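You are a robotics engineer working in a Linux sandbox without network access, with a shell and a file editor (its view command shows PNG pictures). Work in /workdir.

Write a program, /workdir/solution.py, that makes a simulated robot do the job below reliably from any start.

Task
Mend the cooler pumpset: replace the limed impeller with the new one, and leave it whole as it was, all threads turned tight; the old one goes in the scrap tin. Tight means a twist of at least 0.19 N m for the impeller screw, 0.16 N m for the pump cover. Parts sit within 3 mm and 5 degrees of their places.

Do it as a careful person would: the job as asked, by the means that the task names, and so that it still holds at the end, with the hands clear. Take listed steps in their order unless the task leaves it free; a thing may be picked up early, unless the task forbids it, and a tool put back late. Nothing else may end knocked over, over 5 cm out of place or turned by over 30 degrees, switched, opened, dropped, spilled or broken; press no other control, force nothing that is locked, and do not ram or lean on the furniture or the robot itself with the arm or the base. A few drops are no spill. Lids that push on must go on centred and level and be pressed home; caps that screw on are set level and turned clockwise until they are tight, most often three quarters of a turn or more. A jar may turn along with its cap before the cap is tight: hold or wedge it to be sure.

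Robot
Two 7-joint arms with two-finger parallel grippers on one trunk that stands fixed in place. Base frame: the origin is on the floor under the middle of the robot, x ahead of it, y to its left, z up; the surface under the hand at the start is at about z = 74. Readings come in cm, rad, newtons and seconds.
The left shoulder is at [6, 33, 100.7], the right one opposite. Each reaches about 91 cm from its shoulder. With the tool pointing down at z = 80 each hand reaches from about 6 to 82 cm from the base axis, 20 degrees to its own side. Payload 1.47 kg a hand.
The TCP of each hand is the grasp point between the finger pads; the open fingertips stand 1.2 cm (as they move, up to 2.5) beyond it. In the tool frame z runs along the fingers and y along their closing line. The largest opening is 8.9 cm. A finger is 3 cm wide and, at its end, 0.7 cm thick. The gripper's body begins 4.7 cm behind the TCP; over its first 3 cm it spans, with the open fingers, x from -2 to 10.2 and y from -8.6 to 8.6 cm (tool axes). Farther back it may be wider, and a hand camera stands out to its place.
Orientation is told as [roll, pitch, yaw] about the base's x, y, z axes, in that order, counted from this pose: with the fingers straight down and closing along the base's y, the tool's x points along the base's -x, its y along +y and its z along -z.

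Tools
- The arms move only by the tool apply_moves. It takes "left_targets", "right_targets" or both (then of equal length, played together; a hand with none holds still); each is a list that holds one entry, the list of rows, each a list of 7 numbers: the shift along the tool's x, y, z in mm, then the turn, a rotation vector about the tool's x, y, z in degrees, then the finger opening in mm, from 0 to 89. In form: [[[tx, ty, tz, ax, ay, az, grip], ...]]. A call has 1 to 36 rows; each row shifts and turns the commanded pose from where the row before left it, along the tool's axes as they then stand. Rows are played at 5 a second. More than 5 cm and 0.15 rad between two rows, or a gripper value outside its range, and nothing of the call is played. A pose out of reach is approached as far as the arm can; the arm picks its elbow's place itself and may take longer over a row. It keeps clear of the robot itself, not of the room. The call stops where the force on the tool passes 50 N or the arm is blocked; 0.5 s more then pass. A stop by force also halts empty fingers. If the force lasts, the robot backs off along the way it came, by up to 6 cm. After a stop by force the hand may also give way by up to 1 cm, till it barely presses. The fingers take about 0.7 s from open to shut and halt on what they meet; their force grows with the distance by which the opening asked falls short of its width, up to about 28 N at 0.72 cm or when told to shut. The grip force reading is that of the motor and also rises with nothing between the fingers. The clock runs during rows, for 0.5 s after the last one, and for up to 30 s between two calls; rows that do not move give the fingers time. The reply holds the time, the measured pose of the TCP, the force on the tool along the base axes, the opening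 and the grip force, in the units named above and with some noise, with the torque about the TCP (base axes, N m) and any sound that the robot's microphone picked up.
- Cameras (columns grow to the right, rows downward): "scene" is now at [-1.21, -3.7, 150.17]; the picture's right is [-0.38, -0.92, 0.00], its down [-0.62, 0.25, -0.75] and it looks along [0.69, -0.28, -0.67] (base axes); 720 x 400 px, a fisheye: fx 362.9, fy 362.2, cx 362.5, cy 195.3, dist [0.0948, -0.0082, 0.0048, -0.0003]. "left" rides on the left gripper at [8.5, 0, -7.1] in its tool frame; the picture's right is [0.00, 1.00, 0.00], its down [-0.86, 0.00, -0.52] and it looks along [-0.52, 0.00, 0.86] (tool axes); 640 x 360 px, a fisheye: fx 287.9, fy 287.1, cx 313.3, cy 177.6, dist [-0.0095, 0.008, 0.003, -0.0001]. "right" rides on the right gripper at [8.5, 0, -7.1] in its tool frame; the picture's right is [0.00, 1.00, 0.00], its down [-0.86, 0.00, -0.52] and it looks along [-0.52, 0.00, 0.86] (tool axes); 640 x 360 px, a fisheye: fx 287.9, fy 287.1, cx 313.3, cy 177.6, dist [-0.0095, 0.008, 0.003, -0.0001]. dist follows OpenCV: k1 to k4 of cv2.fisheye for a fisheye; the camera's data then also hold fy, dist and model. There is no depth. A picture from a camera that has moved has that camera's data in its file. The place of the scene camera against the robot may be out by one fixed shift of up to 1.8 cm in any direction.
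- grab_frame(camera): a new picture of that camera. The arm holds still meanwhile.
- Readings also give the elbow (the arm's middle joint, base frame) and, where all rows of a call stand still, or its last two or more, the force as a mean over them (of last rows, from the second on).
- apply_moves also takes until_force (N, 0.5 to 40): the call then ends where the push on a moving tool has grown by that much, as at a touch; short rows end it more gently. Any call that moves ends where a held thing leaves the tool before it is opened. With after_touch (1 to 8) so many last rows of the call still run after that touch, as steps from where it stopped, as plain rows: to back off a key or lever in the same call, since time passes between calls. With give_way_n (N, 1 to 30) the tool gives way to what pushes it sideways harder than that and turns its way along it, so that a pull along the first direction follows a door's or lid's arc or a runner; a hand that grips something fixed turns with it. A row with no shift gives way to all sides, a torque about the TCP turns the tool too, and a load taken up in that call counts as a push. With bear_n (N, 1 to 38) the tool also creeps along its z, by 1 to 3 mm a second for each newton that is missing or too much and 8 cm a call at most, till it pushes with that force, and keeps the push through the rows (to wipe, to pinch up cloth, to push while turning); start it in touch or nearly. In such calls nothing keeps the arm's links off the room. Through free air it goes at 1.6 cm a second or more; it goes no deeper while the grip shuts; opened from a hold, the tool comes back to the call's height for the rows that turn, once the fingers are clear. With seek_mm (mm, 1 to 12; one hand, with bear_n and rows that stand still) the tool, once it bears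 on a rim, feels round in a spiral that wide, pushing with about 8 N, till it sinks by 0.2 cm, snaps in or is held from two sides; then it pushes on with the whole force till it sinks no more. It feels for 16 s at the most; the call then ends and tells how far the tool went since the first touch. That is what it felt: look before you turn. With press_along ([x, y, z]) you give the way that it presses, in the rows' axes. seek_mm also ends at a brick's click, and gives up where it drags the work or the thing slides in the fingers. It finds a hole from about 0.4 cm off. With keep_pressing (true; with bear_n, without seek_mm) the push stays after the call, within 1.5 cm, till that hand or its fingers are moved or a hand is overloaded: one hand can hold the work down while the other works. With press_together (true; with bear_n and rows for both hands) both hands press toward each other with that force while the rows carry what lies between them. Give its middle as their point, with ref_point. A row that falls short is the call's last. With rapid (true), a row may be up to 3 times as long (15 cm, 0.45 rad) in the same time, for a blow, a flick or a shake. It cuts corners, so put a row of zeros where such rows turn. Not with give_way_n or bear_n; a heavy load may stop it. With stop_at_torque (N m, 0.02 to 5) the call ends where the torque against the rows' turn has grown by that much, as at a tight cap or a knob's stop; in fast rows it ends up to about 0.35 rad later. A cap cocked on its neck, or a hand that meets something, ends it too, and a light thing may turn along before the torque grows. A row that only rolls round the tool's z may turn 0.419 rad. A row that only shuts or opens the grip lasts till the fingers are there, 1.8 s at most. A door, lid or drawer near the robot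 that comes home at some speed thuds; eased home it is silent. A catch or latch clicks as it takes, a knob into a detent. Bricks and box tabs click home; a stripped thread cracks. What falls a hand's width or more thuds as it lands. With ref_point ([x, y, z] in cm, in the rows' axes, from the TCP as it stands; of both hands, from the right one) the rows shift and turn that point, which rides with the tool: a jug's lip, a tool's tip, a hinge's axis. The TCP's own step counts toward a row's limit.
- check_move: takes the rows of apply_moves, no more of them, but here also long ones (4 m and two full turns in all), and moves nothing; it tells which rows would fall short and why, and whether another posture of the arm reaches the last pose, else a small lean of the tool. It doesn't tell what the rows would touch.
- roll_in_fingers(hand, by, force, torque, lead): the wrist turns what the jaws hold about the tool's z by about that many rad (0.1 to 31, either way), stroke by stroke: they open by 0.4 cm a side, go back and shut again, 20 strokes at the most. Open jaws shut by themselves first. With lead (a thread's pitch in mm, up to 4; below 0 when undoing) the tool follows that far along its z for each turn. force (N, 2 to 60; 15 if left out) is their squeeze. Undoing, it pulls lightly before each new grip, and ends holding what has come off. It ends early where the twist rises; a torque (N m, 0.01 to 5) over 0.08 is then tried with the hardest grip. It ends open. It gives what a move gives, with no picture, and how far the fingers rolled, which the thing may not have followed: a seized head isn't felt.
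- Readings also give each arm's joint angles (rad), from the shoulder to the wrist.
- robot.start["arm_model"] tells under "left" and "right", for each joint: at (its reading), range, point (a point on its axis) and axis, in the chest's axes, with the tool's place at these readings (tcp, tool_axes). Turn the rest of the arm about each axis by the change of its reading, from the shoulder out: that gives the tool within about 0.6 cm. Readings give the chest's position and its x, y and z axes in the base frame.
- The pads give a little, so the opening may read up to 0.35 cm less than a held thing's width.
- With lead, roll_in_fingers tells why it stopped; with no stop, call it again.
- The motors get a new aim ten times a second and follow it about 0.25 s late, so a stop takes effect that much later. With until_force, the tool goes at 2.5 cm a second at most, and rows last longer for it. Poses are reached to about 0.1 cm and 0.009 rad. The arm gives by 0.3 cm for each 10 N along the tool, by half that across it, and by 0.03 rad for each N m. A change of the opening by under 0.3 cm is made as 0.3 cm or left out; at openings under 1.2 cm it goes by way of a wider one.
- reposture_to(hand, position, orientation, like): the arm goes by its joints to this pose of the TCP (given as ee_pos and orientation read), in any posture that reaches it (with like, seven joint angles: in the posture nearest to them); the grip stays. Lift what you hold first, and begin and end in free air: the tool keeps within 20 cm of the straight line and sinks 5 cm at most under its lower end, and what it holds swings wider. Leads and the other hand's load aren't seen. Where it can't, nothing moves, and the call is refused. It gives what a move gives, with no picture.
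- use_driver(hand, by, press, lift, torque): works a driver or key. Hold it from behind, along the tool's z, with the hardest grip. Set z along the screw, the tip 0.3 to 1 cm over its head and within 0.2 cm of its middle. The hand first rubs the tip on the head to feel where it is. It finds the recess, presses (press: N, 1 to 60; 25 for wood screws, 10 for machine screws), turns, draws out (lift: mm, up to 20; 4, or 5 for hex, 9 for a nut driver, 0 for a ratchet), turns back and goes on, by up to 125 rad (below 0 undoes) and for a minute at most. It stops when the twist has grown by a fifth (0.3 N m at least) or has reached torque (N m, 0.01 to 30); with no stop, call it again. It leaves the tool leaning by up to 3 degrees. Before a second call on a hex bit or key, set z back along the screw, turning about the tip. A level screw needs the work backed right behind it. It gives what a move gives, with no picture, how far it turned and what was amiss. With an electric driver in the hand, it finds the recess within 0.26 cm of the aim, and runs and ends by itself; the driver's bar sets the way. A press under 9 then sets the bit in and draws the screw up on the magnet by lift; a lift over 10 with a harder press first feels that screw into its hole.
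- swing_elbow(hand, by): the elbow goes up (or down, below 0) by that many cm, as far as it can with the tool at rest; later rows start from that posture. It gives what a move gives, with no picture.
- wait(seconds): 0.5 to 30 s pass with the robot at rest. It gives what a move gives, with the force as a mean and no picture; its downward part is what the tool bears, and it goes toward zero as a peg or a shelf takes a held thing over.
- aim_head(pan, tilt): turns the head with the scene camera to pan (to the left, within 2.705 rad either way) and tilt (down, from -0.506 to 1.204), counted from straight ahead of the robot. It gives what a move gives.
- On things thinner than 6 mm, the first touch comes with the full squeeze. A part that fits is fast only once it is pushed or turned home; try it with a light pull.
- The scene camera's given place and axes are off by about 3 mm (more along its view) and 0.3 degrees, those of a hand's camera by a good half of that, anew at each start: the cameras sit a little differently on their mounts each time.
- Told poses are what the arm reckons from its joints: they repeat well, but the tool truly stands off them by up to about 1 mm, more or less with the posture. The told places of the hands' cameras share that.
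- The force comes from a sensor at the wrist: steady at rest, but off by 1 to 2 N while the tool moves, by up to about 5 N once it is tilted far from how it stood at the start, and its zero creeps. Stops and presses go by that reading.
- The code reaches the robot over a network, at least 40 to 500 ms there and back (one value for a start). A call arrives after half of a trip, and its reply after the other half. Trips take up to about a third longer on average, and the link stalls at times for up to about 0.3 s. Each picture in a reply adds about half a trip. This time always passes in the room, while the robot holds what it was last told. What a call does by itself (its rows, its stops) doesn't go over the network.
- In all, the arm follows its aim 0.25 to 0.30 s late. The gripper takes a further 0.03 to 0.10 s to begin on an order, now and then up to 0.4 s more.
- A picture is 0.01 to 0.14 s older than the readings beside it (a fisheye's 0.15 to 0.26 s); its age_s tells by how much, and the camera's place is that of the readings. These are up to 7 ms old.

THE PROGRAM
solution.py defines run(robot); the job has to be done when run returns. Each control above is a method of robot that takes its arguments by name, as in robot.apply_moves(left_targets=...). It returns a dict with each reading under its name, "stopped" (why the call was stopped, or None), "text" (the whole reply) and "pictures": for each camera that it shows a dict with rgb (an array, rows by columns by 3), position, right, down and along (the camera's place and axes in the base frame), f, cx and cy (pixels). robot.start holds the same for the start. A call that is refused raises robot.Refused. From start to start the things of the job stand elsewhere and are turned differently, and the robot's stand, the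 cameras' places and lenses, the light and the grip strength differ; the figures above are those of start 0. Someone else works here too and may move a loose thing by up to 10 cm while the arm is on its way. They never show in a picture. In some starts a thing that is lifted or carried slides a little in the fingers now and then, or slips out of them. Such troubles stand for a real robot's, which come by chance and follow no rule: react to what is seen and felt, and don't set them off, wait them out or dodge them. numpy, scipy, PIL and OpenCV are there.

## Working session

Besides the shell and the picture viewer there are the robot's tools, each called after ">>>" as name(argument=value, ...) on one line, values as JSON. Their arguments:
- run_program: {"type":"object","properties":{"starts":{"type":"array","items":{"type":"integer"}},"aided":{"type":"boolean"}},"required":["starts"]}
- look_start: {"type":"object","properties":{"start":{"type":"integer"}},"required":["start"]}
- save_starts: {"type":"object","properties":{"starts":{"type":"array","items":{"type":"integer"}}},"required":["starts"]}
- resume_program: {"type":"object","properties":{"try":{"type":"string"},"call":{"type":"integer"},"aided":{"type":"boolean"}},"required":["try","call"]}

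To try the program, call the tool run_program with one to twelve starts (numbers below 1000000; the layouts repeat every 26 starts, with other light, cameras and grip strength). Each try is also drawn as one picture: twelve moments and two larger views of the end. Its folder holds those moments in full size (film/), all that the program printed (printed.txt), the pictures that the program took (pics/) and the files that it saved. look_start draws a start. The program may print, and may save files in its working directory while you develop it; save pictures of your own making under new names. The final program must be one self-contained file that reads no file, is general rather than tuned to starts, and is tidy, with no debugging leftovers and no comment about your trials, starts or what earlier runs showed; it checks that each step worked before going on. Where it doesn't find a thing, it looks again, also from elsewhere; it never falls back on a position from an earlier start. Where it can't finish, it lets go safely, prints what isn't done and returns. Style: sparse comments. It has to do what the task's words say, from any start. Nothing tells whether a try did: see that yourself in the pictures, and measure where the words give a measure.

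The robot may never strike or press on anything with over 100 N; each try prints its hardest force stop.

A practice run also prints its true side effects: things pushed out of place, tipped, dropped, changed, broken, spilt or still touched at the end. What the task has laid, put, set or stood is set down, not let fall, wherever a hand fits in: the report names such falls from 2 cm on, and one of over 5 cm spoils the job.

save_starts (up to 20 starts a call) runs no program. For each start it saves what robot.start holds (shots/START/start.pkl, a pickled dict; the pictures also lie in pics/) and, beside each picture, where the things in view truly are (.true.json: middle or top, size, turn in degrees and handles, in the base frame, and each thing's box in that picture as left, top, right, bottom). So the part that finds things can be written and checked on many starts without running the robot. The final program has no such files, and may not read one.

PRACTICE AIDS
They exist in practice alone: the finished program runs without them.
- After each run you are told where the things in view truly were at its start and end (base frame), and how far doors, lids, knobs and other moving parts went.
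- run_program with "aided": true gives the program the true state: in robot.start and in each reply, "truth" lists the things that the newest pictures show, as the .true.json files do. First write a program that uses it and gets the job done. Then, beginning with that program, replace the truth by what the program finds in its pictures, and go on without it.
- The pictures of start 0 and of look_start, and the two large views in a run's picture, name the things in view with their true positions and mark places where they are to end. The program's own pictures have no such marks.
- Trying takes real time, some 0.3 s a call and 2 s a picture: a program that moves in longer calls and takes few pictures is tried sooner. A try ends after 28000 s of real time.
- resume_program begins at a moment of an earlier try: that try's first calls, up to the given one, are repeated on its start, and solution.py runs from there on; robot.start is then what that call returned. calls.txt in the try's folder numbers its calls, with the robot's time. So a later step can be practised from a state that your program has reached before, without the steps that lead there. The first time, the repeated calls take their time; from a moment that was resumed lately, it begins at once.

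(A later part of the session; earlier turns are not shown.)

```bash
cd /workdir && cat src/b_arm.py
```

```text
@dataclass
class Pose:
    """TCP place, turn about the vertical (not wrapped) and a level rotation vector that tilts the tool."""
    p: np.ndarray
    yaw: float
    tilt: np.ndarray = field(default_factory=lambda: np.zeros(3))

    @property
    def axes(self):
        turn = Rotation.from_rotvec(self.tilt, degrees=True) * Rotation.from_euler('z', self.yaw, degrees=True)
        return turn.as_matrix() * [-1, 1, -1]

    def beyond(self, length):
        return self.p + length * self.axes[:, 2]

    def placing(self, offset, point):
        """The same attitude, with the point at that offset in the tool frame."""
        return replace(self, p=point - self.axes @ offset)

    def raised(self, height):
        return replace(self, p=self.p + height * UP)

    def toward(self, other, share):
        return Pose(*(a + share * (b - a) for a, b in zip(vars(self).values(), vars(other).values())))

    def share(self, goal, now):
        """How much of the way to the goal lies behind the third pose."""
        way, gone = (np.append(pose.p - self.p, 0.05 * (pose.yaw - self.yaw)) for pose in (goal, now))
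        return gone @ way / (way @ way + 1e-9)

    def to_base(self, points):
        return points @ self.axes.T + self.p


def pitched(yaw, pitch):
    """An attitude with the fingers closing level and the hand leaning toward its camera's side."""
    return Pose(np.zeros(3), yaw, -pitch * heading(yaw + 90))


class Load:
    """How a part lies in the hand. The slant of its axis counts from the hand's, toward the camera."""

    def __init__(self, part, pose, foot, axis=UP):
        self.part, self.yaw = part, pose.yaw
        self.foot = (foot - pose.p) @ pose.axes * [1, 0, 1]
        x, y, z = axis @ pose.axes
        self.slant, self.skew = np.degrees(np.arctan2(x + 1e-6, -z)), abs(y)

    def balls(self):
        points = self.part.hull(self.foot, np.array([np.sin(np.radians(self.slant)), 0, -np.cos(np.radians(self.slant))]))
        return np.column_stack([points, np.zeros(len(points))])


def hand_balls(opening):
    """Balls in the tool frame that cover the hand, as rows of x, y, z, radius; the first eight are the fingers."""
    half = opening / 2
    finger = [(-0.8, half + 0.3, 1.8, 0.7), (0.8, half + 0.3, 1.8, 0.7), (0, half + 0.7, -1.0, 1.6),
              (0, half + 1.9, -4.5, 2.2), (0, 2.5, -10.0, 4.0)]
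    return np.array([(x, side * y, z, r) for x, y, z, r in finger for side in (-1, 1)]
                    + [(0, 0, -16, 4.8), (0, 0, -24, 6.5), (8.5, 0, -7.0, 2.6), (5, 0, -10, 2.2)])


class Link:
    """The robot, with its latest readings."""

    def __init__(self, robot):
        self.robot, self.last = robot, robot.start

    def call(self, name, **arguments):
        try:
            reply = getattr(self.robot, name)(**arguments)
        except self.robot.Refused as refusal:
            raise Trouble(f'{name} was refused: {refusal}')
        if 'left_ee_pos' in reply:
            self.last = reply
        return reply

    def picture(self, camera):
        return self.call('grab_frame', camera=camera)['pictures'][camera]


class Arm:
    REACH = 64.4

    def __init__(self, link, name):
        self.link, self.name = link, name
        self.side = 1 if name == 'left' else -1
        self.shoulder = np.array([6.0, 33.0 * self.side, 100.7])
        self.opening = min(self.width, 8.9)
        self.load, self.parked, self.mishaps = None, False, []
        self.resync()

    def read(self, key):
        return np.array(self.link.last[f'{self.name}_{key}'], float)

    @property
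    def width(self):
        return float(self.read('grip_width'))

    @property
    def z(self):
        return float(self.read('ee_pos')[2])

    @property
    def hang(self):
        return float(np.linalg.norm(self.load.foot)) if self.load else 2.5

    @property
    def pose(self):
        p = self.read('ee_pos')
        turn = Rotation.from_euler('xyz', self.read('orientation'))
        axis = turn.apply(UP)
        tilt = unit(np.cross(UP, axis)) * np.degrees(np.arctan2(np.hypot(*axis[:2]), axis[2]))
        yaw = (Rotation.from_rotvec(-tilt, degrees=True) * turn).as_rotvec(degrees=True)[2]
        rough = self.bearing(p) + self.side * np.degrees(self.read('joint angles')[6] + np.pi)
        return Pose(p, yaw + 360 * round((rough - yaw) / 360), tilt)

    def resync(self):
        self.aim, self.readings = self.pose, 1

    def bearing(self, p):
        return float(np.degrees(np.arctan2(p[1] - self.shoulder[1], p[0] - self.shoulder[0])))

    def yaws(self, p):
        """The lowest and highest yaw that the last joint allows at this place."""
        return sorted(self.bearing(p) + self.side * spin for spin in (30, 330))

    def stretch(self, pose):
        """Distance from the shoulder to the wrist."""
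        flange, axis = pose.beyond(-24.7), pose.axes[:, 2]
        back = self.shoulder - flange
        return float(np.linalg.norm(back - 7.6 * unit(back - axis * (back @ axis))))

    def misgiving(self, pose):
        """How near the pose comes to those in which the arm was held up."""
        mark = np.array([8.0, 0, -24.0])
        return sum(max(10 - np.linalg.norm(pose.to_base(mark) - other.to_base(mark)), 0) for other in self.mishaps)

    def strain(self, pose):
        """How far the wrist would be from where it has room: off the trunk and both shoulders, and within reach."""
        flange, stretch = pose.beyond(-24.7), self.stretch(pose)
        return self.misgiving(pose) + max(stretch - self.REACH, 39 - stretch, 22 - flange[0],
                                          28 - apart(flange, self.shoulder * [1, -1, 1]), 0)

    def held_up(self, why):
        self.mishaps.append(self.pose)
        return Trouble(why)

    def within_reach(self, pose, reach=REACH):
        """The pose, leaned about the lowest point of hand and load as far as the reach demands."""
        outward = heading(self.bearing(pose.p) - 90)
        for lean in np.arange(0, 50, 0.5):
            leaned = replace(pose, tilt=pose.tilt + lean * outward).placing(self.hang * UP, pose.beyond(self.hang))
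            if self.stretch(leaned) <= reach:
                return leaned
        raise Trouble(f'a place is out of reach of the {self.name} arm')

    def rows_between(self, a, b, step, roll):
        rolls = np.array_equal(a.tilt, b.tilt) and np.linalg.norm(b.p - a.p) < 0.3
        turn = abs(b.yaw - a.yaw) / roll if rolls else (abs(b.yaw - a.yaw) + np.linalg.norm(b.tilt - a.tilt)) / 8.0
        count = int(np.ceil(max(np.linalg.norm(b.p - a.p) / step, turn, 1)))
        poses = [a.toward(b, i / count) for i in range(count + 1)]
        rows = []
        for first, second in zip(poses, poses[1:]):
            turn = Rotation.from_matrix(first.axes.T @ second.axes).as_rotvec(degrees=True)
            shift = 10 * (second.p - first.p) @ first.axes
            rows.append([float(v) for v in (*shift, *turn * [not rolls, not rolls, 1], 10 * self.opening)])
        return rows

    def go(self, *moves, step=4.0, roll=23.5, empty=False, **options):
        """Plays poses, finger openings and pauses (None); returns whether a stop that was asked for ended them."""
        start, rows = self.aim, []
        for move in moves:
            if isinstance(move, float):
                self.opening = move
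                if move > 0:
                    self.load = None
            goal = move if isinstance(move, Pose) else self.aim
            rows += self.rows_between(self.aim, goal, step, roll)
            self.aim = goal
        for first in range(0, len(rows), 36):
            reply = self.link.call('apply_moves', **{f'{self.name}_targets': [rows[first:first + 36]]}, **options)
            if reply['stopped'] or 'out of reach' in reply['text']:
                self.aim = start.toward(self.aim, start.share(self.aim, self.pose))
                break
        self.follow('bear_n' in options)
        self.check_load()
        if 'out of reach' in reply['text'] or reply['stopped'] and not options and not empty:
            self.resync()
            raise self.held_up(f'the {self.name} arm did not get where it should')
        return bool(reply['stopped'])

    def follow(self, lost):
        """Draws the reckoned aim toward the readings, which scatter about it by the joints' friction."""
        pose = self.pose
        pushed = np.linalg.norm(self.read('force')) > 2.0
        if lost or np.linalg.norm(pose.p - self.aim.p) > (4.0 if pushed else 0.6):
            self.resync()
        elif not pushed and abs(pose.yaw - self.aim.yaw) < 2.0:
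            self.readings += 1
            self.aim = self.aim.toward(pose, max(1 / self.readings, 0.15))

    def check_load(self):
        if self.load and self.width < 0.4 * self.load.part.width:
            part, self.load = self.load.part, None
            raise part.lose(np.append(self.pose.p[:2], TABLE + 2), f'the {part.name} slipped out of the fingers')

    def holds(self, width):
        return abs(self.width - width) < 0.25

    def release(self, *moves):
        self.go(min(self.width + 1.6, 8.9), *moves, step=2.0)

    def lower(self, goal, force=3.0, step=0.15, past=0.0, short=0.2):
        """Goes down till it is at the goal or meets something; returns how far above the goal it ended."""
        for _ in range(4):
            before = self.z
            met = self.go(goal.raised(-past), step=step, until_force=force)
            pressed = np.linalg.norm(self.read('force')) > force + 3.0
            if not met or pressed or self.z < goal.p[2] + short or self.z > before - 0.06:
                break
        return self.z - goal.p[2]

    @property
    def twisted(self):
        joints = self.read('joint angles')
        return abs(joints[0]) > 2.2 or abs(joints[2]) > 1.6

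    def unwind(self, pose):
        """Goes to the pose by the joints, with the elbow in the arm's upright plane."""
        bearing, out = self.bearing(pose.p), (apart(pose.p, self.shoulder) - 47) / 17
        like = [np.radians(-self.side * bearing), 0.8 * out, 0, 1.7 - 0.7 * out, 0, 1.4,
                np.radians(self.side * (pose.yaw - bearing) - 180)]
        orientation = Rotation.from_matrix(pose.axes * [-1, 1, -1]).as_euler('xyz')
        self.link.call('reposture_to', hand=self.name, position=pose.p.tolist(),
                       orientation=orientation.tolist(), like=[float(v) for v in like])
        self.resync()

    def view(self, hidden=()):
        fingers = map(self.pose.to_base, finger_hulls(self.width))
        return View(self.link.picture(self.name), [*fingers, *hidden])
```

```bash
cd /workdir && cat src/c_bench.py
```

```text
class Bench:
    """Where things are, and how the hands get about between them."""

    def __init__(self, robot):
        self.link = Link(robot)
        self.arms = self.left, self.right = Arm(self.link, 'left'), Arm(self.link, 'right')
        self.parts = make_parts()
        self.strainer, self.cover, self.old, self.new, self.screw, self.driver, self.tin = self.parts
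        self.pump = self.holster = self.worker = None
        self.flats = 0.0
        self.overviews, self.records, self.finds = 0, [], []

    def seat(self, part):
        return self.pump + part.seat * UP

    @property
    def turn(self):
        """How the pump's board is turned, by where the screwdriver's block stands."""
        return np.exp(1j * np.angle(complex(*(self.holster - self.pump)[:2]) / (4 - 27j)))

    def obstacles(self, but=None):
        """Upright boxes with round corners, as rows of x, y, half length, half width, radius, bottom and top."""
        pump = [(0, 0, 0, 4.2, 0, 8.3), (0, 0, 0, 3.8, 0, 13.5), (0, 0, 0, 3.2, 0, 14.7), (0, 0, 0, 2.5, 0, 18.2)]
        spout, board = (-5.2j, 0, 1.0, 0.8, 10.5, 12.5), (0, 5.5, 8.5, 0, 0, 1.8)
        block, card = (4 - 24j, 2.0, 5.0, 0, 0, 5.0), (30 + 24j, 0, 16.0, 7.0, 0, 27.0)
        origin, turn, things = complex(*self.pump[:2]), self.turn, []
        for at, *size in [*pump, spout, board, block, card]:
            things.append(((origin + turn * at).real, (origin + turn * at).imag, *size))
        things += [(*wall[:2], 0, 0, 1.8, 0, self.tin.height) for wall in self.tin.at + 6.2 * circle(12)]
        for part in (part for part in self.parts if part not in (but, self.tin)):
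            if part.state == 'fitted':
                things.append((*self.pump[:2], 0, 0, part.radius, 0, part.seat + part.height))
            elif part.state == 'laid':
                things.append((*part.at[:2], 0, 0, part.radius, 0, part.at[2] + part.height - TABLE))
            elif part.state == 'lost':
                if part.at is None or apart(part.at, self.pump) < 8:
                    things.append((*self.pump[:2], 0, 0, part.radius, 0, 18.0 + part.height))
                if part.at is not None:
                    things.append((*part.at[:2], 0, 0, 1.2 * part.radius, 0, part.at[2] + part.radius - TABLE))
        return np.array(things) + [0, 0, 0, 0, 0, TABLE, TABLE]

    def level_gaps(self, points, things):
        away = (points[..., None, :2] - things[:, :2]) @ [1, 1j] / self.turn
        return beyond_corner(abs(away.real) - things[:, 2], abs(away.imag) - things[:, 3]) - things[:, 4]

    def gaps(self, spots, but=None):
        return self.level_gaps(spots, self.obstacles(but)).min(-1)

    def ground(self, spots, below, but):
        """The height of the highest top under each spot, of those below the given height."""
        things = self.obstacles(but)
        return np.where((self.level_gaps(spots, things) < 0) & (things[:, 6] < below), things[:, 6], TABLE).max(-1)

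    def clearance(self, points, but=None):
        things, z = self.obstacles(but), points[..., 2:]
        return beyond_corner(self.level_gaps(points, things), np.maximum(things[:, 5] - z, z - things[:, 6])).min(-1)

    def room(self, pose, opening, but=None, shifts=np.zeros(3)):
        """The least gap between the hand and anything else, there and on the way down; the bench stops no finger."""
        balls = hand_balls(opening)
        shifts = np.reshape(shifts, (-1, 3))
        shifts = np.vstack([shifts, *(shifts[[0, -1]] + height * UP for height in (3, 6, 9))])
        centres = pose.to_base(balls[:, :3]) + shifts[:, None]
        gaps = self.clearance(centres, but)
        gaps[:, 8:] = np.minimum(gaps[:, 8:], centres[:, 8:, 2] - TABLE)
        return float((gaps - balls[:, 3]).min())

    def clear_height(self, arm, pose, things):
        """The least height of the TCP, at this place and attitude, that keeps hand and load well clear."""
        balls = hand_balls(max(arm.opening, arm.width))
        if arm.load:
            balls = np.vstack([balls, arm.load.balls()])
        centres, wide = pose.to_base(balls[:, :3]), balls[:, 3:]
        tops = np.where(self.level_gaps(centres, things) < wide + 2.8, things[:, 6] + 2.8, TABLE + 4.5).max(1)
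        return pose.p[2] + float(np.max(tops + wide[:, 0] - centres[:, 2]))

    def free_spot(self, arms, gap=9.0, alone=False):
        """A place on the bench that these arms reach well; what one arm alone needs goes to that arm's side."""
        spots = grid(((25 + gap, 66), (-50, 50)), 2.0, TABLE)
        reaches = [np.linalg.norm(spots[:, :2] - arm.shoulder[:2], axis=1) for arm in arms]
        cost = (np.linalg.norm(spots - self.pump, axis=1) + 25 * np.maximum(gap - self.gaps(spots), 0)
                + sum(20 * np.maximum(reach - 72 + gap, 0) + 6 * np.maximum(50 - reach, 0) for reach in reaches)
                + alone * np.maximum(16 - arms[0].side * spots[:, 1], 0))
        return spots[np.argmin(cost)]

    def travel(self, arm, goal, step=4.0):
        """Goes to the goal with the other arm out of the way."""
        self.park(self.left if arm is self.right else self.right)
        self.cross(arm, goal, step)

    def route(self, arm, start, goal, bulge):
        """The cost and the poses of a way that bends aside by so much; a load stays as low as it can."""
        count = int(max((apart(start.p, goal.p) + abs(bulge)) / 3.0, np.linalg.norm(goal.tilt - start.tilt) / 7)) + 2
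        first, last = start.yaw, goal.yaw
        if min(apart(start.p, arm.shoulder), apart(goal.p, arm.shoulder)) < 54 or bulge:
            # Near its highest yaw the arm swings its elbow out, and would twist round close by the shoulder.
            first, last = (min(pose.yaw, arm.yaws(pose.p)[1] - 60) for pose in (start, goal))
        if start.p[2] < goal.p[2]:
            first = np.clip(first, last - 7 * count, last + 7 * count)
        else:
            last = np.clip(last, first - 7 * count, first + 7 * count)
        legs = [(start.yaw, first, 0, 0), (first, last, 0, 1), (last, goal.yaw, 1, 1)]
        marks = [np.linspace((a, begin), (b, end), count if begin < end else int(np.ceil(abs(b - a) / 23)), False)
                 for a, b, begin, end in legs]
        aside, poses = bulge * np.cross(UP, unit((goal.p - start.p) * [1, 1, 0])), []
        for yaw, share in np.vstack([*marks, (goal.yaw, 1)]):
            pose = start.toward(goal, share)
            poses.append(Pose(pose.p + aside * 4 * share * (1 - share), yaw, pose.tilt))
        places, things = np.array([pose.p for pose in poses]), self.obstacles()
        wanted = np.minimum(places[:, 2], min(start.p[2], goal.p[2]) if arm.load else np.inf)
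        wanted = np.maximum(wanted, [self.clear_height(arm, pose, things) for pose in poses])
        way = np.append(0, np.cumsum(np.linalg.norm(np.diff(places[:, :2], axis=0), axis=1)))
        heights = np.max(wanted - 2.5 * np.maximum(abs(way - way[:, None]) - 2.0, 0), 1)
        poses = [pose.raised(z - pose.p[2]) for pose, z in zip(poses, heights)]
        climb = abs(np.diff([start.p[2], *heights, goal.p[2]])).sum()
        awkward = [max(arm.strain(pose), 46 - apart(pose.p, arm.shoulder), 36 - pose.p[0]) for pose in poses]
        aloft = np.diff(way) @ (heights[1:] - heights.min()) * bool(arm.load)
        return way[-1] + climb + 0.2 * aloft + 2 * sum(awkward), poses

    def cross(self, arm, goal, step=4.0):
        """Goes over or round whatever lies in the way."""
        arm.parked = False
        if not arm.load and (arm.twisted or arm.read('joint angles')[1] < -0.5 and arm.z > 105):
            if arm.z < 104:
                arm.go(arm.within_reach(arm.aim.raised(104 - arm.z)))
            arm.unwind(self.parking(arm))
        routes = [self.route(arm, arm.aim, goal, bulge) for bulge in (0, 6, -6, 12, -12, 18, -18)]
        poses = min(routes, key=lambda route: route[0])[1]
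        log('route', arm.name, arm.load and arm.load.part.name, int(np.argmin([r[0] for r in routes])), arm.aim.p.round(), goal.p.round(), [int(p.p[2]) for p in poses])
        if poses[0].p[2] > arm.aim.p[2] + 1:
            poses.insert(0, poses[0])
        if poses[-1].p[2] > goal.p[2] + 1:
            poses += [poses[-1], goal.raised(1.0)]
        arm.go(*map(arm.within_reach, [*poses, goal]), None, step=step)

    def parking(self, arm):
        p = np.array([55.0, 54.0 * arm.side, 102.0])
        return Pose(p, np.mean(arm.yaws(p)))

    def park(self, arm):
        if not arm.parked:
            pose = self.parking(arm)
            low, high = arm.yaws(pose.p)
            self.cross(arm, replace(pose, yaw=np.clip(arm.aim.yaw, low + 30, high - 60)))
            arm.parked = True

    def overview(self):
        """Three views of the bench with both hands drawn back, each time from a little elsewhere."""
        for arm in self.arms:
            if self.holster is not None and arm.z < 108:
                self.park(arm)
        x, y, pan = [(36, 36, 0.0), (42, 40, -0.3), (42, 30, 0.3)][self.overviews % 3]
        self.overviews += 1
        for arm in self.arms:
            p = np.array([x, y * arm.side, 111.0])
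            arm.unwind(Pose(p, arm.bearing(p) + 30 * arm.side, np.array([-12.0 * arm.side, -12, 0])))
            arm.parked = False
        self.link.call('aim_head', pan=pan, tilt=0.9)
        return [View(self.link.picture('scene')), self.left.view(), self.right.view()]

    def watch(self):
        """Four views of the pump's surroundings, always from the same places."""
        views = {}
        for arm in sorted(self.arms, key=lambda one: one.parked):
            for yaw in (205 * arm.side, 285 * arm.side):
                arm.opening = 8.9
                self.travel(arm, arm.within_reach(Pose(self.pump + 27 * UP - 8 * heading(yaw), yaw)))
                views[yaw] = arm.view()
        return [views[yaw] for yaw in sorted(views)]

    def laid_hulls(self):
        return [part.hull(part.at) for part in self.parts if part.state == 'laid' and part is not self.tin]

    def fittings(self):
        """Hulls of the bright bolts and brackets on the pump's board."""
        places = self.turn * np.array([4.5 + 7.5j, 4.5 - 7.5j, -4.5 + 7.5j, -4.5 - 7.5j, 5.2j, -5.2j])
        return [self.pump + (at.real, at.imag, 2.0) + 0.7 * circle(8) for at in places]

    def record(self):
        """Pictures to compare with, should the screw or the limed impeller fall: neither has a telling colour."""
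        self.records = self.records or [(view, self.laid_hulls()) for view in self.watch()]

    def changes(self):
        known = self.laid_hulls() + [self.cover.hull(self.seat(self.cover))]
        return [view.subtract(earlier, known + hulls) for view, (earlier, hulls) in zip(self.watch(), self.records)]

    def viewpoints(self, arm, part, close):
        """Poses that put the part in the middle of the hand's picture: cost, line of sight and pose."""
        camera, ray = np.array([8.5, 0, -7.1]), np.array([-0.42, 0, 0.91] if close else [-0.57, 0, 0.82])
        first, outward = arm.yaws(part.at)[0] - 10, heading(arm.bearing(part.at) - 90)
        for spin, distance, lean in product(range(0, 280, 20), range(12 if close else 21, 42, 3), (0, 15, 30, 45)):
            pose = Pose(part.at, first + spin, lean * outward).placing(camera + distance * ray, part.at)
            low, high = arm.yaws(pose.p)
            if low - 15 < pose.yaw < high - 45 and arm.stretch(pose) <= arm.REACH:
                sight = pose.axes @ ray
                hidden = self.clearance(part.at - np.outer(np.arange(2, distance), sight), part).min() < 0.3
                fingers = pose.to_base(hand_balls(arm.opening)[:8, :3])[:, 2].min() - TABLE + 0.2
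                room = min(self.room(pose, arm.opening, self.screw), fingers)
                yield distance + lean / 8 + 20 * hidden + 15 * max(2.5 - room, 0) + 2 * arm.strain(pose), sight, pose

    def look_round(self, part, close=False):
        """Three near views of the place where a part is thought to be, from different sides."""
        arm = min(self.arms, key=lambda one: abs(apart(one.shoulder, part.at) - 55) + 8 * one.parked
                  - one.side * part.at[1] / 2)
        arm.opening = 1.2 if close else 8.9
        options, poses = list(self.viewpoints(arm, part, close)), []
        for _ in range(3 * bool(options)):
            _, taken, pose = min(options, key=lambda option: option[0])
            options = [(cost + 40 * max(0.7 - np.linalg.norm(sight - taken), 0), sight, other)
                       for cost, sight, other in options]
            poses.append(pose)
        if not poses:
            raise Trouble(f'the {part.name} is too far off')
        views = []
        for pose in sorted(poses, key=lambda one: one.yaw, reverse=bool(arm.aim.yaw > arm.yaws(part.at)[0] + 120)):
            self.travel(arm, pose)
            views.append(arm.view(self.laid_hulls() + self.fittings() if part is self.screw else ()))
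        return views

    def hiding_places(self, part):
        area, step = ((25.0, 86.0), (-60.0, 60.0)), 0.35 * part.radius
        if part is self.screw:
            points = grid(area, step, TABLE)
            points[:, 2] = self.ground(points, TABLE + 2, part) + part.LYING
            points = points[sum(np.linalg.norm(points - at, axis=1) < 1.5 for at in self.finds) + 0 * points[:, 0] < 3]
            points = points[self.clearance(points, part) > -0.3]
        else:
            points = np.vstack([cube(area, step, TABLE, TABLE + 4 + part.radius),
                                cube(around(self.pump, 7), step, TABLE + 5, TABLE + 20 + part.height),
                                cube(around(self.holster, 4), step, TABLE + 5, TABLE + 11)])
        return points[np.hypot(points[:, 0] - 6, abs(points[:, 1]) - 33) < 84]

    def looks(self, part):
        """Ever wider views in which to seek a part: the views, how many should show it, and the circle they cover."""
        last, faint = part.at, part in (self.old, self.screw) and bool(self.records)
        compare_first = faint and (last is None or self.gaps(last, part) < 10)
        if compare_first:
            yield self.changes(), 2, self.pump, 40
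        if last is not None:
            part.at = np.append(last[:2], max(last[2], self.ground(last, np.inf, part)))
            yield self.look_round(part), 3, last, 16
        if not compare_first:
            yield self.changes() if faint else self.watch(), 2, self.pump, 40
        for _ in range(3):
            views = self.overview()
            yield views, 2, self.pump, 80
            yield views[:1], 1, self.pump, 80

    def find(self, part):
        """Foot and axis of a lost part. Each likely place is checked from close by."""
        points = self.hiding_places(part)
        for views, count, centre, radius in self.looks(part):
            for _ in range(3):
                foot, axis, score = part.locate(views, points[within(points, centre, radius)], count)
                log('find', part.name, 'changes' if radius == 40 else None if radius == 80 else centre, foot, axis, score)
                if score < part.least * (0.6 if radius > 40 else 1.0):
                    break
                part.at = lead = foot + part.middle * axis
                if part is self.screw:
                    self.finds.append(lead)
                    foot, axis, score = part.attitude(self.look_round(part, close=True))
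                elif part is not self.old or radius != 40 or self.gaps(lead, part) > 4:
                    foot, axis, score = part.locate(self.look_round(part), points[within(points, lead, 8)], 3)
                log('check', part.name, lead, foot, axis, score)
                if score >= part.least:
                    part.at = foot + part.middle * axis
                    return foot, axis
                points = points[np.linalg.norm(points - lead, axis=1) > 1.5 + part.radius]
        self.finds, part.at = [], None
        raise Trouble(f'the {part.name} is not to be found')

    def sight(self, arm, part):
        """Looks at an upright part from close by; returns whether it is still about where it was thought to be."""
        view = arm.view()
        at, score = part.fit([view], around(part.at, 12.0), part.at[2])
        log('sight', part.name, at, score)
        if score < 0.4:
            raise part.lose(part.at if part is self.tin else None, f'the {part.name} is not where it was')
        moved, part.at = apart(at, part.at), at
        if part is self.driver:
            rim, turn = np.multiply.outer([1.65, 1.75, 1.85, 1.95], circle(72)), circle(72) @ [1, 1j, 0]
            yellow = view.sample(view.mask('yellow'), at + 8.6 * UP + rim).mean(0)
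            self.flats += (np.degrees(np.angle(-yellow @ turn ** 4)) / 4 - 5 - self.flats + 45) % 90 - 45
            log('flats', self.flats)
        return moved < 2.5
```

```bash
cd /workdir && cat src/d_hands.py
```

```text
class Handling(Bench):
    """Picking things up, putting them down, and getting back what has fallen."""
    PITCHES = (-70, 35)

    def plan_grip(self, arm, part, turn):
        """The cost and pose of the best grip from above; with a turn, the hand is upright and can turn so far."""
        low, high = arm.yaws(part.at)
        yaws = np.arange(low - 15, high - turn - 44, 15)
        if part is self.driver:
            yaws = [low - 15 + (self.flats - turn - low + 15) % 180]
        options = []
        for pitch in [0] if turn else [0, 8, -8, 16, -16, 24, -24, 32, -32]:
            for yaw in yaws:
                poses = [pitched(yaw + some, pitch).placing(2.5 * UP, part.at + (part.grip - 2.5) * UP)
                         for some in np.arange(0, turn + 1, 45)]
                if arm.stretch(poses[0].raised(2.5)) <= arm.REACH:
                    room = min(self.room(pose, part.width + 2.0, part) for pose in poses)
                    cost = abs(pitch) / 16 + 2 * max(2.5 - room, 0) + abs(yaw + turn - high + 60) / 600
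                    if room > -0.3:
                        options.append((cost + arm.misgiving(poses[0]) / 4, poses[0]))
        return min(options, key=lambda option: option[0], default=(np.inf, None))

    def shut(self, arm, part, *moves):
        arm.go(*moves, 0.0)
        if not arm.holds(part.width):
            arm.release()
            raise part.lose(arm.pose.beyond(part.grip - part.middle), f'the fingers missed the {part.name}')

    def centre(self, arm, part, pose):
        """Grips twice, a quarter turn apart, which centres a loose part in the hand and the hand on a fast one."""
        moves = []
        for turn in (90, 0):
            self.shut(arm, part, *moves)
            closing = pose.axes[:, 1]
            pose = replace(pose, p=pose.p + closing * ((arm.pose.p - pose.p) @ closing), yaw=pose.yaw + turn)
            moves = [part.width + 1.4, replace(arm.aim, yaw=pose.yaw), pose, None]
        return pose

    def hold(self, arm, part, pose):
        arm.load, part.state = Load(part, pose, pose.beyond(2.5) - (part.grip - 2.5) * UP), 'held'

    def take(self, arm, part, centred=True):
        for _ in range(4):
            cost, pose = self.plan_grip(arm, part, 90 * centred)
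            log('plan', part.name, cost, pose)
            if pose is None:
                raise Trouble(f'there is no room to grip the {part.name}')
            arm.opening = part.width + 2.2
            self.travel(arm, pose.raised(max(6.0, 10.0 - part.grip)))
            before = part.at
            if self.sight(arm, part):
                break
        else:
            raise Trouble(f'the {part.name} does not stay in its place')
        pose = replace(pose, p=pose.p + part.at - before)
        if part is self.driver:
            pose.yaw += (self.flats - pose.yaw + 45) % 90 - 45
        arm.go(pose.raised(part.height - part.grip + 3.5), step=2.0)
        if arm.lower(pose, force=5.0, step=0.5) > 0.4:
            raise part.lose(part.at + part.middle * UP, f'the fingers met something above the {part.name}')
        if centred:
            pose = self.centre(arm, part, pose)
        else:
            self.shut(arm, part)
        self.hold(arm, part, pose)

    def grips_across(self, part, foot, axis):
        """Ways to grip a fallen part round its body, with their cost; those that can turn it upright are cheap."""
        middle, depth = foot + part.middle * axis, part.middle * axis[2] + part.sink(axis[2]) - 0.15
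        pitches = range(self.PITCHES[0], 31, 5)
        if part is self.screw:
            pitches, depth = range(self.PITCHES[0], 1, 5), min(depth, 0.55)
        for arm, skew, pitch in product(self.arms, range(0, 360, 30 if part.height < 4 else 180), pitches):
            # The lowest corner of the fingers goes down to whatever the part lies on.
            level, steep = abs(heading(pitch)[:2]) + 1e-6
            inward = min(0.45 if part is self.screw else 1.5, 0.5 * depth / steep)
            offset = np.array([(1.5 - inward) * (1 if pitch > 0 else -1), 0,
                               tip_reach(2 * part.radius) - min(2.0, (depth - inward * steep) / level)])
            low, high = arm.yaws(middle)
            yaw = low - 15 + (np.degrees(np.arctan2(axis[1], axis[0])) + skew - low + 15) % 360
            pose = pitched(yaw, pitch).placing(offset, middle)
            if yaw > high + 15 or arm.stretch(pose.raised(4.0)) > arm.REACH:
                continue
            load, room = Load(part, pose, foot, axis), self.room(pose, 2 * part.radius + 2.0, part)
            cost = self.tilt_left(load) / 15
            if not self.rights(arm, load):
                # A screw that is laid down with its head too low falls back onto it.
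                cost = 5 + cost / 2 + 5 * load.skew + 4 * (part is self.screw and self.tilt_left(load) > 78)
            if room > -0.1:
                yield cost + 4 * max(1.5 - room, 0) + arm.strain(pose) / 2 + abs(pitch) / 40 + 0.5 * arm.parked, arm, pose

    def come_down(self, arm, pose, part, least):
        """Goes down beside a fallen part, by feel wherever the room is small; returns how far above the pose it ends."""
        heights = least + np.arange(0, 22, 2)
        height = next((one for one in heights if self.room(pose.raised(one), arm.opening, part) > 2.5), heights[-1])
        self.travel(arm, pose.raised(height))
        return arm.lower(pose, force=3.0, step=0.4, short=0.4 * part.radius)

    def shoves(self, part, foot, axis):
        """Ways to push a part into the open with the shut fingertips: cost, arm, first pose and stroke."""
        body, middle = part.hull(foot, axis), foot + part.middle * axis
        floor, top = max(body[:, 2].min(), self.ground(middle, middle[2], part)), body[:, 2].max()
        snug = min(self.clearance(body, part).min(), 0.0) - 0.3
        tilts = np.vstack([np.zeros(3), 14 * circle(6), 27 * circle(8), 40 * circle(8)])
        for way, length, aside, rise in product(circle(16), (3, 7, 12), (0, 0.9, -0.9), (0.9, 2.5)):
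            behind = np.max((middle - body) @ way) + 1.3 + 0.35 * (top - floor - rise)
            tip = np.append(middle[:2], floor + rise) - behind * way + aside * np.cross(UP, way)
            lane, end = np.linspace(0, (length + 1) * way, 6), middle + length * way
            if (tip[2] > top - 0.4 or self.clearance(body + lane[:, None], part).min() < snug
                    or self.clearance(tip + lane + UP, part).min() < 1.0):
                continue
            gain = min(self.gaps(end, part), 8) + min(apart(end, self.pump), 16) / 4 - abs(end[0] - 54) / 6 - length / 8
            across = np.degrees(np.arctan2(way[1], way[0])) + 90
            for arm, half_turn, tilt in product(self.arms, (0, 180), tilts):
                low, high = arm.yaws(tip)
                pose = Pose(tip, low + (across + half_turn - low) % 360, tilt).placing(tip_reach(0) * UP, tip)
                ends = [pose.raised(4.0), replace(pose, p=pose.p + lane[-1]).raised(4.0)]
                if pose.yaw < high and max(map(arm.stretch, ends)) <= arm.REACH:
                    room = self.room(pose, 0.0, part, lane)
                    if room > 0.2:
                        cost = 4 * max(1.2 - room, 0) + np.linalg.norm(tilt) / 25 + abs(aside) + rise / 2
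                        yield cost + max(map(arm.strain, ends)) + 0.5 * arm.parked - gain, arm, pose, lane[-1]

    def shove(self, part, foot, axis):
        """Pushes a part out of a tight place, or moves a neighbour away; returns whether there was a way to."""
        part.state, part.at = 'lost', foot + part.middle * axis
        cost, arm, pose, stroke = min(self.shoves(part, foot, axis), key=lambda way: way[0], default=[np.inf] * 4)
        log('shove', part.name, np.degrees(np.arccos(axis[2])), cost, pose, stroke)
        for other in (self.strainer, self.cover, self.old, self.new):
            if cost > -2 and other.state == 'laid' and apart(other.at, part.at) < other.radius + part.radius + 5:
                if min(self.plan_grip(one, other, 0)[0] for one in self.arms) < 6:
                    self.shift(other)
                    return True
        if np.isinf(cost):
            return False
        arm.opening = 0.0
        if self.come_down(arm, pose, part, part.hull(foot, axis)[:, 2].max() - pose.p[2] + 5.0) < 0.5:
            start = arm.aim.raised(max(arm.z - pose.p[2], 0))
            arm.go(replace(start, p=start.p + stroke), step=0.5, until_force=8)
            part.at = part.at + (arm.aim.p - start.p) * [1, 1, 0] - unit(stroke)
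        arm.mishaps.append(pose)
        clear = replace(arm.aim, p=arm.aim.p - 0.4 * unit(stroke))
        arm.go(clear, arm.within_reach(replace(clear, p=clear.beyond(-7.0))), step=1.0)
        return True

    def take_across(self, arm, pose, part, foot, axis):
        arm.opening = min(2 * part.radius + 2.0, 8.9)
        gap = self.come_down(arm, pose, part, part.radius + 3.5)
        if gap > 0.6 * part.radius:
            raise arm.held_up(f'the fingers met something above the fallen {part.name}')
        arm.go(arm.aim.raised(0.15 * (gap > 0.1)), 0.0)
        if not 1.0 < arm.width / part.radius < 2.4:
            arm.release()
            raise arm.held_up(f'the fingers missed the fallen {part.name}')
        arm.load, part.at = Load(part, replace(pose, p=arm.pose.p), foot, axis), None

    def tilt_left(self, load):
        return abs(load.slant + np.clip(-load.slant, *self.PITCHES))

    def hole(self, part):
        """Where a part that cannot stand by itself is kept: in its block, or in the limed impeller's bore."""
        if part is self.screw:
            return self.old.at + (part.seat - self.old.seat) * UP
        return self.holster if part is self.driver else None

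    def rights(self, arm, load):
        """Whether the hand can lean so far that the part goes into its hole, or comes upright when it is let go."""
        part, hole = load.part, self.hole(load.part)
        if load.skew > 0.2 or hole is not None and apart(hole, arm.shoulder) > 76:
            return False
        bears = {self.driver: 3, self.screw: 15}.get(part, 0.7 * np.degrees(np.arctan2(part.radius, part.middle)))
        return self.tilt_left(load) < bears

    def plan_put(self, arm, spot, upright=True):
        """The pose that stands the load on the spot, or lays it so that a leaning hand can come at it."""
        part, slant = arm.load.part, arm.load.slant
        pitch = np.clip(np.sign(slant) * (0 if upright else 60 if part is self.screw else 90) - slant, *self.PITCHES)
        foot = spot + part.sink(np.cos(np.radians(slant + pitch))) * UP * (abs(slant + pitch) > 1)
        low, high = arm.yaws(spot)
        yaws = np.clip(arm.load.yaw + np.arange(-360, 361, 15), low - 15, high - 45)

        def cost(yaw, lean):
            pose = pitched(yaw, lean).placing(arm.load.foot, foot)
            return (2 * max(2.5 - self.room(pose, arm.width + 1.6, part), 0) + abs(yaw - arm.load.yaw) / 300
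                    + abs(lean) / 60 * (arm.strain(pose) + max(abs(arm.stretch(pose.raised(3.0)) - 53) - 8, 0))
                    + arm.misgiving(pose) / 4)

        leans = [pitch] if upright else [pitch, pitch, *self.PITCHES]
        yaw = min(yaws, key=lambda one: sum(cost(one, lean) for lean in leans))
        return pitched(yaw, pitch).placing(arm.load.foot, foot)

    def let_go(self, arm, spot):
        part = arm.load.part
        if part.state == 'held':
            part.state, part.at = 'laid', spot
        else:
            part.at = arm.aim.beyond(1.0)
        arm.release(arm.within_reach(arm.aim.raised(max(part.height - part.grip + 4.0, 3.0))))

    def put(self, arm, spot, upright=True):
        part = arm.load.part
        pose = arm.within_reach(self.plan_put(arm, spot, upright))
        self.travel(arm, pose.raised(3.0), step=3.0)
        gap = arm.lower(pose, force=2.5, step=0.3, past=1.5, short=0.5)
        log('put', part.name, spot, gap)
        self.let_go(arm, spot)

    def put_in_hole(self, arm, foot):
        """Slides the load down a hole, feeling about for it if need be; returns whether it went in."""
        part = arm.load.part
        pose = self.plan_put(arm, foot)
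        self.travel(arm, pose.raised(part.entry + 2.5), step=3.0)
        for ring in range(4 if part is self.driver else 2):
            for shift in 0.1 * ring * (part.entry / 2 + 2) * circle(max(6 * ring, 1)):
                trial = replace(pose, p=pose.p + shift)
                if ring:
                    arm.go(arm.aim.raised(0.5), trial.raised(arm.aim.p[2] + 0.5 - pose.p[2]))
                gap = arm.lower(trial, force=2.5, step=0.12, short=0.3 * part.entry)
                log('hole', part.name, shift, gap)
                if gap < 0.7 * part.entry:
                    arm.lower(trial, force=1.3 * part.entry, step=0.15, past=0.6, short=0.3 * part.entry)
                    self.let_go(arm, foot)
                    if part is self.screw:
                        part.state, part.at = 'riding', foot
                    return True
        return False

    def put_away(self, arm):
        part = arm.load.part
        upright = self.rights(arm, arm.load)
        if part in (self.driver, self.screw):
            if upright and self.put_in_hole(arm, self.hole(part)):
                return
            part.state, part.at, upright = 'lost', None, False
        if part is self.driver and arm is self.left:
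            spot = self.free_spot(self.arms, gap=14.0)
        elif part.state == 'lost':
            spot = self.free_spot([arm], gap=15.0)
        elif part in (self.strainer, self.cover) and arm is self.worker:
            spot = self.free_spot([arm], alone=True)
        else:
            spot = self.free_spot([arm, self.worker] + [self.left] * (part is self.old))
        self.put(arm, spot, upright)

    def shift(self, part):
        """Moves an upright part to where there is room round it."""
        arm = min(self.arms, key=lambda one: self.plan_grip(one, part, 0)[0] + (one is not self.worker))
        if self.plan_grip(arm, part, 0)[0] > 8 and self.shove(part, part.at, UP):
            self.retrieve(part)
        else:
            part.state = 'laid'
            self.take(arm, part, centred=False)
            self.put_away(arm)

    def recover(self, part):
        """Takes a lost part one move nearer to standing in a known place."""
        if part is self.tin:
            at, score = part.fit(self.overview(), BENCH, TABLE)
            if score > 0.3:
                part.state, part.at = 'laid', at
            return
        foot, axis = self.find(part)
        off_seat = np.linalg.norm(foot + part.height / 2 * (axis - UP) - self.seat(part))
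        if part is self.driver and axis[2] > 0.95 and apart(foot, self.holster) < 2:
            part.state, part.at = 'laid', self.holster
        elif part.seat and abs(axis[2]) > 0.9 and off_seat < 1.3:
            part.state = 'fitted'
        elif axis[2] < 0.99 or part in (self.driver, self.screw):
            grips = self.grips_across(part, foot, axis)
            cost, arm, pose = min(grips, key=lambda grip: grip[0], default=(np.inf, None, None))
            log('across', part.name, np.degrees(np.arccos(axis[2])), cost, pose, pose and Load(part, pose, foot, axis).slant, pose and Load(part, pose, foot, axis).skew)
            if cost > 17 and self.shove(part, foot, axis):
                return
            if pose is None:
                raise Trouble(f'there is no room to get at the {part.name}')
            self.take_across(arm, pose, part, foot, axis)
            self.put_away(arm)
        else:
            part.state, part.at = 'laid', foot + part.middle * (axis - UP)
            if part.at[2] < TABLE + 0.8:
                part.at[2] = TABLE
            else:
                self.shift(part)

    def retrieve(self, part):
        for _ in range(5):
            if part.state == 'lost':
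                self.recover(part)
        if part.state == 'lost':
            raise Trouble(f'the {part.name} does not come upright')

    def empty_hands(self):
        for arm in self.arms:
            if arm.load and arm.load.part.state != 'fitted':
                self.put_away(arm)
            elif arm.opening == 0 and arm.width > 0.3:
                arm.release()

    def clear_up(self):
        self.empty_hands()
        for part in self.parts:
            if part is not self.screw:
                self.retrieve(part)
```

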